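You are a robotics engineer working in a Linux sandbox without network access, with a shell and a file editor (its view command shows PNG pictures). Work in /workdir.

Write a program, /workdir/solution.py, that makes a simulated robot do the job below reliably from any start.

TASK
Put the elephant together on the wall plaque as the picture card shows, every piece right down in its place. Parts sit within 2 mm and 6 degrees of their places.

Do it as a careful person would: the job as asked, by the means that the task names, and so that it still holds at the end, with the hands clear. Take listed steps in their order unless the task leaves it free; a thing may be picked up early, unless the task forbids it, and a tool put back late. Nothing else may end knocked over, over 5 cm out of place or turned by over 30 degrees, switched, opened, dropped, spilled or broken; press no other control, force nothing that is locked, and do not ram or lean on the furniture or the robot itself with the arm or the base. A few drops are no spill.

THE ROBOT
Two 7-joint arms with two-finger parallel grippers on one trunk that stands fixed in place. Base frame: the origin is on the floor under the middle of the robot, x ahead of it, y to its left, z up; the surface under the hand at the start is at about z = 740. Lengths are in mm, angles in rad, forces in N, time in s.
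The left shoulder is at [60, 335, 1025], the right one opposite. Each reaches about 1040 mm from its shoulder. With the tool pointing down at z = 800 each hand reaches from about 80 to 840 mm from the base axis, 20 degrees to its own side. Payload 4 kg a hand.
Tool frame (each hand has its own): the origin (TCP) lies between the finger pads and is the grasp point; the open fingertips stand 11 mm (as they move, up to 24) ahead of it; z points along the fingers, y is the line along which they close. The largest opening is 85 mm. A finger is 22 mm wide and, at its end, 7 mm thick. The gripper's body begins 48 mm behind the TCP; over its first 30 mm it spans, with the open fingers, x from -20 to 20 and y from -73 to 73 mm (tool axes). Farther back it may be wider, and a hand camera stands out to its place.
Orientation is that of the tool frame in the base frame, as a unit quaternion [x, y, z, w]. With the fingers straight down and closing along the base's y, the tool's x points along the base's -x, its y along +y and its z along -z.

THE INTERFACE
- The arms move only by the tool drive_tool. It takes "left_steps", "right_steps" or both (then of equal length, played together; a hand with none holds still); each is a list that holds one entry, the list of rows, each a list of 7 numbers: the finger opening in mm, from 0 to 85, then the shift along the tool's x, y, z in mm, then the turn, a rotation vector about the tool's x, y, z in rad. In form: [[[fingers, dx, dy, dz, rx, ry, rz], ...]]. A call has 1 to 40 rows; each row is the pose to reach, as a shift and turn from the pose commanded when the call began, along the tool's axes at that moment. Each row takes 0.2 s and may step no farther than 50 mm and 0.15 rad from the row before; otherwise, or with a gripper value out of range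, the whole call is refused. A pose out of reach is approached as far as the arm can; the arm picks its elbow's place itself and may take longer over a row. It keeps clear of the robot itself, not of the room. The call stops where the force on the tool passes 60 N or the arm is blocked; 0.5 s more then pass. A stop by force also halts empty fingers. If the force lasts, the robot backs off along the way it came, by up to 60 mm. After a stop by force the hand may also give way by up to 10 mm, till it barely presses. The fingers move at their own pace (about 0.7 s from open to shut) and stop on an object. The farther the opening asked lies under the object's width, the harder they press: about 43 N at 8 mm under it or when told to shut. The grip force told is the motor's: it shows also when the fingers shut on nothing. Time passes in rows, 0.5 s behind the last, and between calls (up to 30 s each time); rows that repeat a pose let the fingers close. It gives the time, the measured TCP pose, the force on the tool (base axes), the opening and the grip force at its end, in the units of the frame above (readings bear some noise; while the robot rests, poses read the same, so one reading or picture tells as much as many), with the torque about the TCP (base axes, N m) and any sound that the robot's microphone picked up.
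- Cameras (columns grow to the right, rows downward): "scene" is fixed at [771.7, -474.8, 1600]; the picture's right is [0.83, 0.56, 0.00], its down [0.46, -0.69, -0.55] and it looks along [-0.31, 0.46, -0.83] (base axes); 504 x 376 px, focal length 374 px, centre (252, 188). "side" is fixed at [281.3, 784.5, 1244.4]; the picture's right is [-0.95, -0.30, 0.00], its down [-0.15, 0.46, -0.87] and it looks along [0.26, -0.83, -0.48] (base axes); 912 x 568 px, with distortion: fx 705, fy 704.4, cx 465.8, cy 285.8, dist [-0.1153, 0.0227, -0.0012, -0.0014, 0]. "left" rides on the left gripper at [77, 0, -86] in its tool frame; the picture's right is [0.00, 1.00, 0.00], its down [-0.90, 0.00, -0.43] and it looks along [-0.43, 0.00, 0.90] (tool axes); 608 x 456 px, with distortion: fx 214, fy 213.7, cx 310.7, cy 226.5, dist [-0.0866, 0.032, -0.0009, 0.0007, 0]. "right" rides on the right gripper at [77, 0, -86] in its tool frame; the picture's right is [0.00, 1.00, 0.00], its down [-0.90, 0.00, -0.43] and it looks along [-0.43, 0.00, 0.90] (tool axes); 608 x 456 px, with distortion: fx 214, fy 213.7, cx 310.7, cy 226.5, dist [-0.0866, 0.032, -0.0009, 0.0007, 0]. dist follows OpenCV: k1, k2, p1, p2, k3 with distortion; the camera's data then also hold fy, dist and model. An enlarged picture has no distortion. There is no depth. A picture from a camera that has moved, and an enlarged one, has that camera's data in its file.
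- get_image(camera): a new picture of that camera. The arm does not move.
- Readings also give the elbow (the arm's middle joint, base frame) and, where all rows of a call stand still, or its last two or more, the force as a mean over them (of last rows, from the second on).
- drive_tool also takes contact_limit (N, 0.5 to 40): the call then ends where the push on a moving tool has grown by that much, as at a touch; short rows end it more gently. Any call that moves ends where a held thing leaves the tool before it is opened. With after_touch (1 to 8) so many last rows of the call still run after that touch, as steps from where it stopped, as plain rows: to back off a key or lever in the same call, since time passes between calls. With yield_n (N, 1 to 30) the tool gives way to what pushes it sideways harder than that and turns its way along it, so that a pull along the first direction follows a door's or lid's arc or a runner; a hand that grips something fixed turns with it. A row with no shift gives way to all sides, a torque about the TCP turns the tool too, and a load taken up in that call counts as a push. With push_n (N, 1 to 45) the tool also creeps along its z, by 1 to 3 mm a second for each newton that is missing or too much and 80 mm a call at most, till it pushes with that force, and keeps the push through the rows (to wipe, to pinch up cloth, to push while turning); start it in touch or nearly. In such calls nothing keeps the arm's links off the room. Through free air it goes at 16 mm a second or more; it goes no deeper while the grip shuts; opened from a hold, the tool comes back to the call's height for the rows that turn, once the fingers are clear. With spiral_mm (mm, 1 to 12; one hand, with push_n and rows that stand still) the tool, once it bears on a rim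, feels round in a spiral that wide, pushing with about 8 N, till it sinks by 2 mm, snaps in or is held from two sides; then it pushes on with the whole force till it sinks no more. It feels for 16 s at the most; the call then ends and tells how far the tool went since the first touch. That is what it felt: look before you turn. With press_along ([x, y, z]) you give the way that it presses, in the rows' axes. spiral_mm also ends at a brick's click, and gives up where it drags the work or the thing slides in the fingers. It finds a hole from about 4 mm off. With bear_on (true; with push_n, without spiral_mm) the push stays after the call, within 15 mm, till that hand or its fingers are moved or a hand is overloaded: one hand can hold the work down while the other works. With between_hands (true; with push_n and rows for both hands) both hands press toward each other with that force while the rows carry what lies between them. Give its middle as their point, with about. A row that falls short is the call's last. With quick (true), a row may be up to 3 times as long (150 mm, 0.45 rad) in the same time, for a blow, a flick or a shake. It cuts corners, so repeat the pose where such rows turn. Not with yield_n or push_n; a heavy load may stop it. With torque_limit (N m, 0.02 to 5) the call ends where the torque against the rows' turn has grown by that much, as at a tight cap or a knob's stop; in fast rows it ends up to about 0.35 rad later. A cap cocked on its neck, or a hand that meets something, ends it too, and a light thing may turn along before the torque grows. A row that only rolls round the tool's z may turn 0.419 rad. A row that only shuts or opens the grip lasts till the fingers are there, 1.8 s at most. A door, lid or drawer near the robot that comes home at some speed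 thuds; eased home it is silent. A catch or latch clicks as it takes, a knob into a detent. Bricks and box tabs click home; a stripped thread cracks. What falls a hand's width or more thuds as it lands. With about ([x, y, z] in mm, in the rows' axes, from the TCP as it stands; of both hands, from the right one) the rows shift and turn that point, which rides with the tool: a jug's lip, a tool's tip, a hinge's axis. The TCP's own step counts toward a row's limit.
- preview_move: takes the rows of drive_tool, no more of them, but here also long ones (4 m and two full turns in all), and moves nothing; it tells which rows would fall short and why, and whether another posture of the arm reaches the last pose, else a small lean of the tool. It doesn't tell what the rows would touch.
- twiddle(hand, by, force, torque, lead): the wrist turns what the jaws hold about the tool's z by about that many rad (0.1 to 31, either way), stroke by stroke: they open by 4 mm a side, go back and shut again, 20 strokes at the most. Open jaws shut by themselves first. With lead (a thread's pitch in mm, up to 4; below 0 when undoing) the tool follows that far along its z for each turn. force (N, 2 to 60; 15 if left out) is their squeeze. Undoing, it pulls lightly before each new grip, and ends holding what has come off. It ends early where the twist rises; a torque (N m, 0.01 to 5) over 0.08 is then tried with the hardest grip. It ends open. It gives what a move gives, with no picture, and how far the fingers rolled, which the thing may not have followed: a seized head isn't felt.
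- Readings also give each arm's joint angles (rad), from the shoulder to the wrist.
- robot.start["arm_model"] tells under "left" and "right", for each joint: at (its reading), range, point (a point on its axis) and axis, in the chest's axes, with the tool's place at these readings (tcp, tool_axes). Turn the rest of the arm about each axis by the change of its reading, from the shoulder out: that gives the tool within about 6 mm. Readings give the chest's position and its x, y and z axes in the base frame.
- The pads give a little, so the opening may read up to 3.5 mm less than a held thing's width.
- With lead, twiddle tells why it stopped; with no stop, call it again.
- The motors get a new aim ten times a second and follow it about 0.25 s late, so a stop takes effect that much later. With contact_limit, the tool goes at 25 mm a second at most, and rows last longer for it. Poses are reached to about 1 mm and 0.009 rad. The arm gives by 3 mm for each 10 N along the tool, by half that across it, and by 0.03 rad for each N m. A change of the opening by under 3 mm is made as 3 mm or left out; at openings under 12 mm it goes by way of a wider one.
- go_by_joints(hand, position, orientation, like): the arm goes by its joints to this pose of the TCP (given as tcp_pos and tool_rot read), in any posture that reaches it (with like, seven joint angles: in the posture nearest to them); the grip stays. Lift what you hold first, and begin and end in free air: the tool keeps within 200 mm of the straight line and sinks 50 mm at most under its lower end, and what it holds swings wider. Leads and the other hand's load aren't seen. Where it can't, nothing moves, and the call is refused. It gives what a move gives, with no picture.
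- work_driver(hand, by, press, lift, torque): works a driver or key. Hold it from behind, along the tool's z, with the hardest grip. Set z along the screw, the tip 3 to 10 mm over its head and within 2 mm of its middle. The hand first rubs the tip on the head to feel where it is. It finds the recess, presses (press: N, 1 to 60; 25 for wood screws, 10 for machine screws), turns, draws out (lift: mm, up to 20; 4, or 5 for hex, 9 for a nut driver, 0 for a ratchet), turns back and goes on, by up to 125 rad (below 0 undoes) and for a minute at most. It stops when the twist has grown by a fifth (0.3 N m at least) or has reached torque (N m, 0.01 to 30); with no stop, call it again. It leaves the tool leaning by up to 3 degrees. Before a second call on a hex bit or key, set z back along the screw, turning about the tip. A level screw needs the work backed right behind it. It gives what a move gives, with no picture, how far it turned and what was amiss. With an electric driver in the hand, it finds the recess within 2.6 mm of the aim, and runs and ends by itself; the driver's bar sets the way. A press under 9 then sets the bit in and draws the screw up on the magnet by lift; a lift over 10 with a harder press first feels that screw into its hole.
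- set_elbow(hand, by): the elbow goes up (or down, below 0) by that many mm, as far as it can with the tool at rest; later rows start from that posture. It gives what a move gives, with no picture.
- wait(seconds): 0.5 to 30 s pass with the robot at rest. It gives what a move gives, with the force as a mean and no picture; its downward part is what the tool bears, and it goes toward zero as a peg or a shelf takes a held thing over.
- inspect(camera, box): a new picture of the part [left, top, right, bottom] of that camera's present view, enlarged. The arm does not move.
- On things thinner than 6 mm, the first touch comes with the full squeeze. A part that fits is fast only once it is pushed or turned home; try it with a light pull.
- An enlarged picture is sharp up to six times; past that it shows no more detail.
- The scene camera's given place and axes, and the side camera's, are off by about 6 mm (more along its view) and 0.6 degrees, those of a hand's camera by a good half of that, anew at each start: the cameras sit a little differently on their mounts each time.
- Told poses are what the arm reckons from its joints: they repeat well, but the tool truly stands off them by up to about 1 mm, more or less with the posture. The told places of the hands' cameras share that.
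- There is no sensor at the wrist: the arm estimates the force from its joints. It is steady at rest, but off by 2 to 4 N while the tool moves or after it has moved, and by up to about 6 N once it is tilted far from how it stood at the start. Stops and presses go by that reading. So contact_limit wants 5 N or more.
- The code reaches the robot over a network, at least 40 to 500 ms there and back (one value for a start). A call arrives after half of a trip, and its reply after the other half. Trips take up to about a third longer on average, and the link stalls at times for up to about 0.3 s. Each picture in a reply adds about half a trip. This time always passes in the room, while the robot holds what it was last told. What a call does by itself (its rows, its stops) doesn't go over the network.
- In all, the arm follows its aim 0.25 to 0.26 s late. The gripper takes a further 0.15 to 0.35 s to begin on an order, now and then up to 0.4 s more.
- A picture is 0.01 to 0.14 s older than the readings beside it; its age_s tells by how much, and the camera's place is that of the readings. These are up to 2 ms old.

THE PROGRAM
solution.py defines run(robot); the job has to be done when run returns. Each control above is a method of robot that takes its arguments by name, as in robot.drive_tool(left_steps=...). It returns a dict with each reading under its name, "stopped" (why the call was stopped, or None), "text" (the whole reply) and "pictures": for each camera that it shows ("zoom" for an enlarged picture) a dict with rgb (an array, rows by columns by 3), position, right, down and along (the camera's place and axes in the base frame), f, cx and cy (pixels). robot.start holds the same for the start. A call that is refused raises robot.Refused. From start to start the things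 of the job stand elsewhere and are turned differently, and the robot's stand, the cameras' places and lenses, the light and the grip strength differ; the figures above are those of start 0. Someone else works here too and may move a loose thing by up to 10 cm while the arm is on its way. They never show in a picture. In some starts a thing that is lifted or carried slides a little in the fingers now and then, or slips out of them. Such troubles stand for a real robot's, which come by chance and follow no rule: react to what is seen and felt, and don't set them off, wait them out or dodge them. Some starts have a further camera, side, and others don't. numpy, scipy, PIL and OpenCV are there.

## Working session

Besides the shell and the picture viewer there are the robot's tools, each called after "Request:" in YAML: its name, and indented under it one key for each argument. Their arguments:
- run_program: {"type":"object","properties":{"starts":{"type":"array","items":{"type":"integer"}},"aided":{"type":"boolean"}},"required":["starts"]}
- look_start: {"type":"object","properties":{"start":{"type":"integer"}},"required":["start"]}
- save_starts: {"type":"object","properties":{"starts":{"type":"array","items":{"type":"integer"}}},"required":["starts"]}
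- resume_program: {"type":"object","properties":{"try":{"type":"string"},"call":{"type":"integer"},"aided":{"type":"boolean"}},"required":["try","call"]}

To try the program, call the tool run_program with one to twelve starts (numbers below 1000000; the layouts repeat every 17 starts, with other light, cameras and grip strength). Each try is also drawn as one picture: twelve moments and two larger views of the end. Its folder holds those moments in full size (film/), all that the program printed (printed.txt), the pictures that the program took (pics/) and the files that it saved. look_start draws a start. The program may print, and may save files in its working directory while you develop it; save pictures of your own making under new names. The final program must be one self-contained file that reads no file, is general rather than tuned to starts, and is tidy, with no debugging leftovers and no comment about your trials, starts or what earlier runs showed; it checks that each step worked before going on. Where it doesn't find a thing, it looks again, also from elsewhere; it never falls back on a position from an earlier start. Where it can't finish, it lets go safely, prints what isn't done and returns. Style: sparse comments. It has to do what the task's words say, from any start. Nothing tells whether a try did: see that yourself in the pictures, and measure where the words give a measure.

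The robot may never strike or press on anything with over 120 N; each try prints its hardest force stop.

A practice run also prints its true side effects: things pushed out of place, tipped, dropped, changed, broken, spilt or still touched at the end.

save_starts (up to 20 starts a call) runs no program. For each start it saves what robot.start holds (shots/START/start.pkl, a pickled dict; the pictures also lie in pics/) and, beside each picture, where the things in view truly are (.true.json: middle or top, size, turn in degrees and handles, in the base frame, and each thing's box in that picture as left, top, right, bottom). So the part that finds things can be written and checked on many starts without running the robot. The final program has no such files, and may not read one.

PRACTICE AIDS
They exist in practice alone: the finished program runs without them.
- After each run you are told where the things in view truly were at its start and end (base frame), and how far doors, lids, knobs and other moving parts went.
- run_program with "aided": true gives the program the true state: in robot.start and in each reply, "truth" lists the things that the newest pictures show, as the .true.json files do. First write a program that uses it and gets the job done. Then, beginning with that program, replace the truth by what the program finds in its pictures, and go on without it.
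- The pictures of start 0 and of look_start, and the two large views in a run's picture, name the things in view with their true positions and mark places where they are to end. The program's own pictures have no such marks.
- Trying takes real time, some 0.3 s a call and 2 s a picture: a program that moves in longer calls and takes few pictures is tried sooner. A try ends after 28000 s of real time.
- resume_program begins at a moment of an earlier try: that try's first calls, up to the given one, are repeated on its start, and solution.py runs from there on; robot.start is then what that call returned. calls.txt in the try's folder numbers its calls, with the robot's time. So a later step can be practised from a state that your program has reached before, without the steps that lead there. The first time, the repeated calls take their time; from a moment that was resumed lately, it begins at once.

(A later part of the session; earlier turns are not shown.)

View /workdir/v/ov.png

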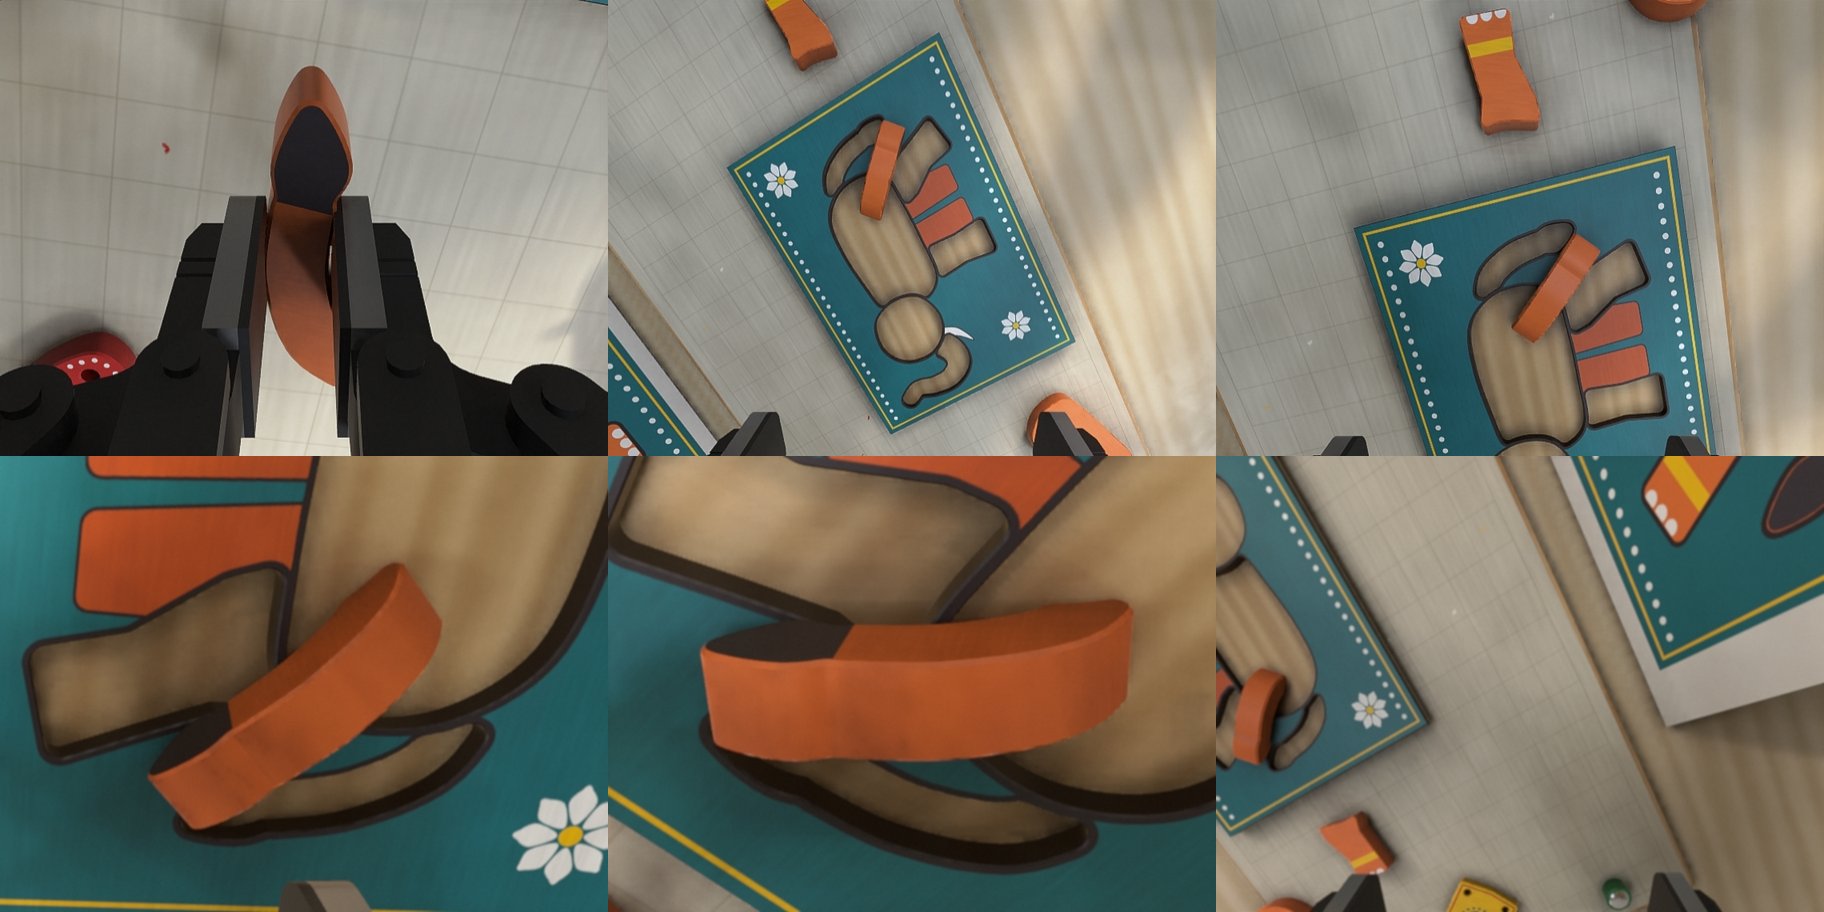

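```bash
cd /workdir && echo "--- start 8 boss"; awk '/plan mirror boss/{f=1} f' runs/011_start8/log.txt | grep -E "^ plan|^mirror|^ spot_pieces mirror boss: \[|preview|set_fingers<take|seat_in" | cut -c1-170 | head -40; echo "--- start 15 trunk/body"; grep -E "^ spot_pieces.*trunk: \[|^trunk|^body|^ plan body" runs/011_start15/log.txt | sed -E 's/.*(trunk: \[[^;]*).*/\1/' | cut -c1-150 | sed -n 10,36p; grep -B6 -A3 "^body: " runs/011_start15/log.txt | grep -v "^   fit" | cut -c1-200; echo "--- start 1 boss"; grep -B8 "^mirror boss: the f" runs/011_start1/log.txt | cut -c1-200
```

```text
--- start 8 boss
 plan mirror boss left cost 4.2 gcost 3 w 20.0 open 42 pitch 17 target [611.  16. 809.] cpu 0.0
 spot_pieces mirror boss: [ 461.3 -146.9  748.4] yaw -94.9 tilt 90.0 cpu 0.9
 plan mirror boss left cost 8.5 gcost 7 w 20.0 open 42 pitch 40 target [515. -98. 779.] cpu 0.1
   preview every row is in reach
mirror boss: it is not where it was; looking again
 spot_pieces mirror boss: [434.8 -91.1 738.7] yaw -124.0 tilt 90.0 cpu 0.8
 plan mirror boss none cpu 0.0
 spot_pieces mirror boss: [436.2 -94.5 749.2] yaw -123.9 tilt 90.0 cpu 0.8
 plan mirror boss right cost 8.4 gcost 7 w 20.0 open 42 pitch 40 target [ 525. -124.  779.] cpu 0.1
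   preview right hand would fall short: row 5, 6, 7, 8, 9, 10 (row 5: joint 6, 7 at its end (1 is at the shoulder); short by 1.0 mm and 0.436 rad; another posture of the 
 plan mirror boss right cost 7.4 gcost 6 w 20.0 open 42 pitch 90 target [ 510. -135.  778.] cpu 0.0
   preview every row is in reach
  c254 t389.4 right set_fingers<take n5  at [426.6 -90.5 770. ] miss [0.1 0.2 0. ] [-0.1 -0.1 -0.1] w1.1 j7 1.7 o11/19.9 F[-1.8, 1.4, 0.1]
 plan mirror boss left cost 7.4 gcost 6 w 20.0 open 42 pitch 40 target [ 521. -104.  776.] cpu 0.1
 spot_pieces mirror boss: [ 520.3 -134.8  756.7] yaw -90.2 tilt 90.0 cpu 0.9
 plan mirror boss left cost 8.7 gcost 7 w 20.0 open 42 pitch 40 target [ 520. -100.  779.] cpu 0.1
   preview every row is in reach
 plan mirror boss left cost 7.4 gcost 6 w 20.0 open 42 pitch 40 target [ 521. -104.  776.] cpu 0.1
   preview every row is in reach
 plan mirror boss left cost 7.6 gcost 6 w 20.0 open 42 pitch 40 target [ 523. -106.  776.] cpu 0.1
   preview every row is in reach
 plan mirror boss left cost 7.7 gcost 6 w 20.0 open 42 pitch 40 target [ 522. -105.  776.] cpu 0.1
   preview every row is in reach
 plan mirror boss left cost 7.5 gcost 6 w 20.0 open 42 pitch 40 target [ 521. -104.  776.] cpu 0.1
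   preview every row is in reach
 plan mirror boss left cost 7.5 gcost 6 w 20.0 open 42 pitch 40 target [ 523. -106.  776.] cpu 0.1
   preview every row is in reach
 plan mirror boss left cost 7.6 gcost 6 w 20.0 open 42 pitch 40 target [ 522. -104.  776.] cpu 0.1
   preview every row is in reach
 plan mirror boss left cost 7.8 gcost 6 w 20.0 open 42 pitch 40 target [ 523. -105.  776.] cpu 0.1
   preview every row is in reach
 plan mirror boss left cost 8.8 gcost 7 w 20.0 open 42 pitch 40 target [ 520. -101.  779.] cpu 0.1
   preview every row is in reach
 plan mirror boss left cost 7.7 gcost 6 w 20.0 open 42 pitch 40 target [ 522. -105.  776.] cpu 0.1
   preview every row is in reach
 plan mirror boss left cost 7.6 gcost 6 w 20.0 open 42 pitch 40 target [ 522. -104.  776.] cpu 0.1
   preview every row is in reach
mirror boss: there is no way to take it; looking again
 spot_pieces mirror boss: [ 510.3 -144.6  749.8] yaw 180.0 tilt 90.0 cpu 0.6
 plan mirror boss none cpu 0.0
--- start 15 trunk/body
trunk: [ 557.  -291.7  744.9] yaw -80.1 tilt 0.0
trunk: it is not where it was; looking again
trunk: [ 560.7 -291.1  748.7] yaw -79.6 tilt 0.0
trunk: it is not where it was; looking again
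trunk: [ 560.5 -290.9  748.6] yaw -79.7 tilt 0.0
trunk: it is not where it was; looking again
trunk: [ 560.6 -290.9  748.6] yaw -79.6 tilt 0.0
trunk: it is not where it was; looking again
trunk: [ 601.5 -215.6  749. ] yaw -67.9 tilt 0.0
trunk: it is not where it was; looking again
trunk: [ 601.5 -215.8  748.8] yaw -68.0 tilt 0.0
 plan body left cost 2.4 gcost 1 w 58.2 open 80 pitch 0 target [ 550. -130.  776.] cpu 0.0
 plan body left cost 2.4 gcost 1 w 58.2 open 80 pitch 0 target [ 550. -130.  776.] cpu 0.0
 plan body right cost 1.5 gcost 0 w 58.5 open 80 pitch 0 target [655.  17. 782.] cpu 0.0
 plan body right cost 1.5 gcost 0 w 58.5 open 80 pitch 0 target [655.  17. 782.] cpu 0.0
body: there is no place to set it down; looking again
 plan body left cost 1.8 gcost 0 w 58.5 open 80 pitch 0 target [655.  17. 783.] cpu 0.0
 plan body left cost 1.9 gcost 0 w 58.5 open 80 pitch 0 target [655.  17. 783.] cpu 0.0
body: the arm fell short; looking again
body: there is no place to set it down; looking again
  c778 t1581.2 right lower<free_hand n38 [7.0] at [656.7  20.8 782.5] miss [ -0.1   0.8 116.9] [-0.1  0.1 -0.2] w5.2 j7 -1.8 o49/58.1 F[0.2, -0.4, 0.6] stopped in row 5 (right hand): the force on the 
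  c779 t1582.8 right set_fingers<free_hand n3  at [656.8  20.5 782.5] miss [ 0.1 -0.3  0. ] [-0. -0.  0.] w5.2 j7 -1.8 o66/66.7 F[0.4, -0.5, 0.8]
  c780 t1584.5 right move<rise n5  at [657.2  19.7 818.3] miss [ 0.4 -0.8  0.2] [-0. -0.  0.] w5.2 j7 -1.8 o66/66.7 F[-0.3, 0.1, -0.2]
--
   pic301 left f 458 eye [653. -58. 903.] call 823
  c824 t1656.0 left move<insert n5  at [657.5  15.5 798.1] miss [ 0.7 -1.1  5.8] [ 0.4  0.3 -0.1] w2.1 j7 1.3 o49/58.5 F[-2.2, 0.6, 8.3]
  c825 t1657.4 left move<insert n4  at [657.8  15.6 797.6] miss [ 1.  -1.   5.3] [0.3 0.4 0. ] w2.1 j7 1.3 o49/58.5 F[-2.2, 1.7, 14.2]
  c826 t1658.9 left move<insert n4  at [657.7  15.5 795.8] miss [ 0.9 -1.1  3.5] [ 0.1 -0.3  0.2] w2.1 j7 1.3 o49/58.5 F[-0.5, -0.6, 17.7]
body: the arm fell short; looking again
  c827 t1660.6 left move<rise n5  at [655.5  18.8 807. ] miss [ -2.2   3.3 -14.4] [-0.8 -0.5 -0.2] w2.1 j7 1.2 o49/58.5 F[0.4, -0.5, 1.5]
  c828 t1662.0 left move<rise n4  at [657.2  15.1 821.4] miss [-0.5 -0.4  0. ] [-0.2 -0.2 -0.2] w2.1 j7 1.2 o49/58.5 F[0.3, 2.0, 0.5]
  c829 t1665.0 left move<travel n12  at [ 562.4 -134.8  821.3] miss [ 0.3 -0.   0.1] [-0.1  0.2  0.1] w3.4 j7 0.0 o49/58.5 F[-2.4, 2.0, 0.6]
--- start 1 boss
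  c241 t378.1 right move<travel n9  at [ 728.1 -195.1  814.5] miss [-0.4  0.  -0.4] [-0.1 -0.3  0.2] w2.6 j7 0.6 o42/42.1 F[-1.0, 0.1, -0.2]
   pic90 right f 1042 eye [ 781. -135.  900.] call 242
   fit238 resting_pose mirror boss pics [89, 90] share 0.89 -> [ 728.3 -195.   747.6] yaw 9.7 tilt 0.6 d [-0.22  0.11 -0.16] [0.3  0.57 9.62]
   fit239 resting_pose mirror boss pics [89, 90] share 0.89 -> [ 728.3 -195.   747.6] yaw 15.0 tilt 0.6 d [0.02 0.01 0.02] [ 0.01 -0.07  5.31]
   fit240 resting_pose mirror boss pics [89, 90] share 0.87 -> [ 728.4 -195.1  747.7] yaw 9.7 tilt 0.0 d [ 0.06 -0.02  0.04] [ 0.  0. -0.]
  c243 t380.1 right move<take n5  at [ 728.1 -195.   805.8] miss [-0.3  0.1 -0.2] [ 0.4 -0.   0.1] w2.4 j7 0.7 o42/42.1 F[-0.6, 0.0, -0.1]
  c244 t382.1 right lower<take n7 [7.0] at [ 728.2 -195.3  784.4] miss [-0.2 -0.2  0.4] [-0.3 -0.   0.1] w2.4 j7 0.7 o42/42.1 F[-0.6, -0.6, 0.4]
  c245 t384.2 right set_fingers<take n5  at [ 728.3 -195.3  784.5] miss [-0.1 -0.2  0.4] [-0.2 -0.   0.1] w2.4 j7 0.7 o11/11.2 F[-0.7, -0.8, 0.4]
mirror boss: the fingers did not close on it; looking again
```

```bash
cd /workdir && grep -B7 "^trunk: it is not" runs/011_start15/log.txt | cut -c1-190 | head -34; grep -n "^   pic" runs/011_start1/log.txt | sed -n 88,93p;  grep -A45 "^mirror boss: the f" runs/011_start1/log.txt | grep "spot_pieces" | cut -c1-150; grep -B4 "^mirror boss: it is not" runs/011_start8/log.txt | cut -c1-190;  awk '/plan mirror boss/{f=1} f' runs/011_start8/log.txt | grep -B3 -A9 "target \[ 521. -104." | sed -n 1,70p | grep -E "pics \[[0-9]+, " | cut -c1-190 | head
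```

```text
 plan trunk right cost 5.1 gcost 4 w 18.2 open 40 pitch 17 target [677. 141. 788.] cpu 0.0
   preview every row is in reach
  c215 t483.3 right move<travel n7  at [ 574.1 -283.1  818. ] miss [ 0.4  0.2 -0.3] [ 0.3 -0.1 -0. ] w3.1 j7 -0.1 o40/40.6 F[-1.0, -1.5, -0.1]
   pic75 right f 779 eye [ 622. -280.  917.] call 216
   fit1261 resting_pose trunk pics [74, 75] share 0.37 -> [ 560.4 -290.7  748.7] yaw -79.7 tilt 2.9 d [-0.66 -0.28  0.16] [-1.09  2.7   0.04]
   fit1262 resting_pose trunk pics [74, 75] share 0.36 -> [ 560.4 -290.7  748.7] yaw -79.7 tilt 2.9 d [-0. -0. -0.] [-0.01  0.   -0.  ]
   fit1263 resting_pose trunk pics [74, 75] share 0.27 -> [ 560.6 -290.5  748.6] yaw -79.7 tilt 0.0 d [-0.6  0.  -0.1] [ 0.   -0.   -0.01]
trunk: it is not where it was; looking again
--
 plan trunk right cost 5.1 gcost 4 w 18.2 open 40 pitch 17 target [677. 141. 788.] cpu 0.0
   preview every row is in reach
  c234 t526.3 right move<travel n7  at [ 573.4 -282.8  819.7] miss [-0.5  0.1  0.3] [-0.2 -0.1 -0.1] w3.1 j7 -0.0 o40/40.2 F[-1.5, -1.7, 0.6]
   pic82 right f 785 eye [ 621. -279.  919.] call 235
   fit1388 resting_pose trunk pics [81, 82] share 0.52 -> [ 560.3 -290.5  748.7] yaw -79.8 tilt 3.2 d [-0.46 -0.54  0.6 ] [-2.6   1.87 -0.03]
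   fit1389 resting_pose trunk pics [81, 82] share 0.52 -> [ 560.3 -290.5  748.7] yaw -79.8 tilt 3.2 d [-0.02  0.01  0.03] [0.1  0.13 0.02]
   fit1390 resting_pose trunk pics [81, 82] share 0.57 -> [ 561.  -290.5  749.9] yaw -79.4 tilt 0.0 d [-0.18  0.3   1.19] [ 0.   -0.    0.35]
trunk: it is not where it was; looking again
--
 plan trunk right cost 5.1 gcost 4 w 18.2 open 40 pitch 17 target [677. 142. 788.] cpu 0.0
   preview every row is in reach
  c253 t568.8 right move<travel n7  at [ 573.3 -282.9  825.8] miss [-0.3  0.1  0.4] [ 0.3  0.  -0. ] w3.1 j7 0.1 o40/40.2 F[-0.7, -1.5, 1.2]
   pic89 right f 815 eye [ 621. -279.  925.] call 254
   fit1516 resting_pose trunk pics [88, 89] share 0.37 -> [ 560.4 -290.6  748.6] yaw -79.7 tilt 2.3 d [-0.49 -0.21  0.13] [-0.92  2.06 -0.01]
   fit1517 resting_pose trunk pics [88, 89] share 0.37 -> [ 560.4 -290.6  748.6] yaw -79.7 tilt 2.3 d [-0.  0. -0.] [-0.  0. -0.]
   fit1518 resting_pose trunk pics [88, 89] share 0.40 -> [ 560.7 -290.4  749. ] yaw -79.6 tilt 0.0 d [-0.46  0.19  0.41] [ 0.   -0.    0.13]
trunk: it is not where it was; looking again
--
 plan trunk right cost 5.2 gcost 4 w 18.2 open 40 pitch 17 target [677. 142. 788.] cpu 0.0
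   preview every row is in reach
  c286 t633.7 right move<travel n7  at [ 612.8 -204.3  821.9] miss [0.2 0.9 0.5] [-0.3 -0.3  0.1] w3.0 j7 0.2 o40/40.6 F[-0.6, -2.3, 0.2]
   pic99 right f 794 eye [ 659. -191.  921.] call 287
   fit1661 resting_pose trunk pics [98, 99] share 0.43 -> [ 601.5 -215.4  748.4] yaw -68.0 tilt 1.5 d [-0.35 -0.04 -0.02] [-0.05  1.52  0.02]
   fit1662 resting_pose trunk pics [98, 99] share 0.43 -> [ 601.5 -215.4  748.4] yaw -68.0 tilt 1.6 d [-0.01  0.    0.01] [ 0.01  0.06 -0.  ]
   fit1663 resting_pose trunk pics [98, 99] share 0.53 -> [ 601.8 -215.2  748.9] yaw -67.7 tilt 0.0 d [-0.31  0.34  0.53] [ 0.   -0.    0.27]
500:   pic88 right f 403 eye [614.  19. 942.] call 237
506:   pic89 right f 1004 eye [ 729. -190.  935.] call 239
534:   pic90 right f 1042 eye [ 781. -135.  900.] call 242
545:   pic91 right f 355 eye [ 586.   42. 1051.] call 249
550:   pic92 right f 416 eye [ 727. -190. 1000.] call 251
585:   pic93 right f 1006 eye [ 659. -263.  931.] call 253
 spot_pieces mirror boss: - cpu 0.0
 spot_pieces mirror boss: [ 659.9 -268.4  745.9] yaw 4.6 tilt 0.0 cpu 0.8
 spot_pieces  cpu 0.0
 spot_pieces  cpu 0.0
   pic86 left f 1034 eye [ 409. -134.  931.] call 237
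   fit219 resting_pose mirror boss pics [85, 86] share 0.00 -> [ 461.3 -147.   748.3] yaw -95.0 tilt 89.3 d [ 0.03 -0.15 -0.01] [-0.66 -0.04  2.77]
   fit220 resting_pose mirror boss pics [85, 86] share 0.00 -> [ 461.3 -147.   748.3] yaw -95.0 tilt 89.5 d [-0.01 -0.01 -0.03] [ 0.2  -0.03  1.59]
   fit221 resting_pose mirror boss pics [85, 86] share 0.00 -> [ 461.3 -146.9  748.4] yaw -94.9 tilt 90.0 d [-0.02  0.01 -0.01] [0.01 0.11 0.  ]
mirror boss: it is not where it was; looking again
   fit317 resting_pose mirror boss pics [92, 93] share 0.87 -> [ 519.2 -135.   758.5] yaw -90.3 tilt 90.4 d [0.01 1.83 1.1 ] [ 0.4  -0.02 19.1 ]
   fit318 resting_pose mirror boss pics [92, 93] share 0.83 -> [ 519.2 -135.   758.1] yaw -89.6 tilt 87.7 d [-0.11 -0.38  0.07] [-2.64  0.67 -0.99]
   fit319 resting_pose mirror boss pics [92, 93] share 0.86 -> [ 519.4 -135.   758.2] yaw -90.4 tilt 90.0 d [-0.08 -0.25 -0.16] [-0.05 -0.19  0.  ]
   fit320 resting_pose mirror boss pics [92, 94] share 0.87 -> [ 519.2 -134.9  758.1] yaw -89.1 tilt 88.4 d [-0.08 -0.03  0.14] [-1.4   0.86 19.96]
   fit321 resting_pose mirror boss pics [92, 94] share 0.84 -> [ 519.3 -134.9  758.1] yaw -89.6 tilt 88.5 d [ 0.03 -0.02 -0.02] [-0.08 -0.39 -2.49]
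   fit322 resting_pose mirror boss pics [92, 94] share 0.80 -> [ 519.5 -134.9  758. ] yaw -90.2 tilt 90.0 d [-0.19 -0.33 -0.23] [0.02 0.03 0.  ]
   fit326 resting_pose mirror boss pics [92, 96] share 0.87 -> [ 519.4 -135.   758. ] yaw -37.2 tilt 89.3 d [0.17 0.01 0.2 ] [-0.01  0.68 18.84]
   fit327 resting_pose mirror boss pics [92, 96] share 0.83 -> [ 519.4 -135.   757.7] yaw -13.0 tilt 87.2 d [-0.33  0.03  0.03] [ 0.02  2.18 -0.14]
   fit328 resting_pose mirror boss pics [92, 96] share 0.67 -> [ 519.6 -135.   757.8] yaw -90.8 tilt 90.0 d [-0.28 -0.   -0.18] [-0.65 -0.01 -0.  ]
   fit329 resting_pose mirror boss pics [92, 97] share 0.72 -> [ 519.4 -134.8  758.1] yaw 82.5 tilt 89.5 d [0.16 0.17 0.03] [-0.04 -0.15  4.55]
```

```bash
cd /workdir && python3 - <<'EOF'
import cv2,numpy as np
t=[]
for d,n in (('15',1261),('15',1661),('8',317)):
    im=cv2.imread(f'runs/011_start{d}/fit{n:03d}.jpg'); t+=[im[:,:608],im[:,608:]]
cv2.imwrite('v/ov.png',np.vstack([np.hstack(t[0::2]),np.hstack(t[1::2])]))
EOF
```

```text
(no output)
```

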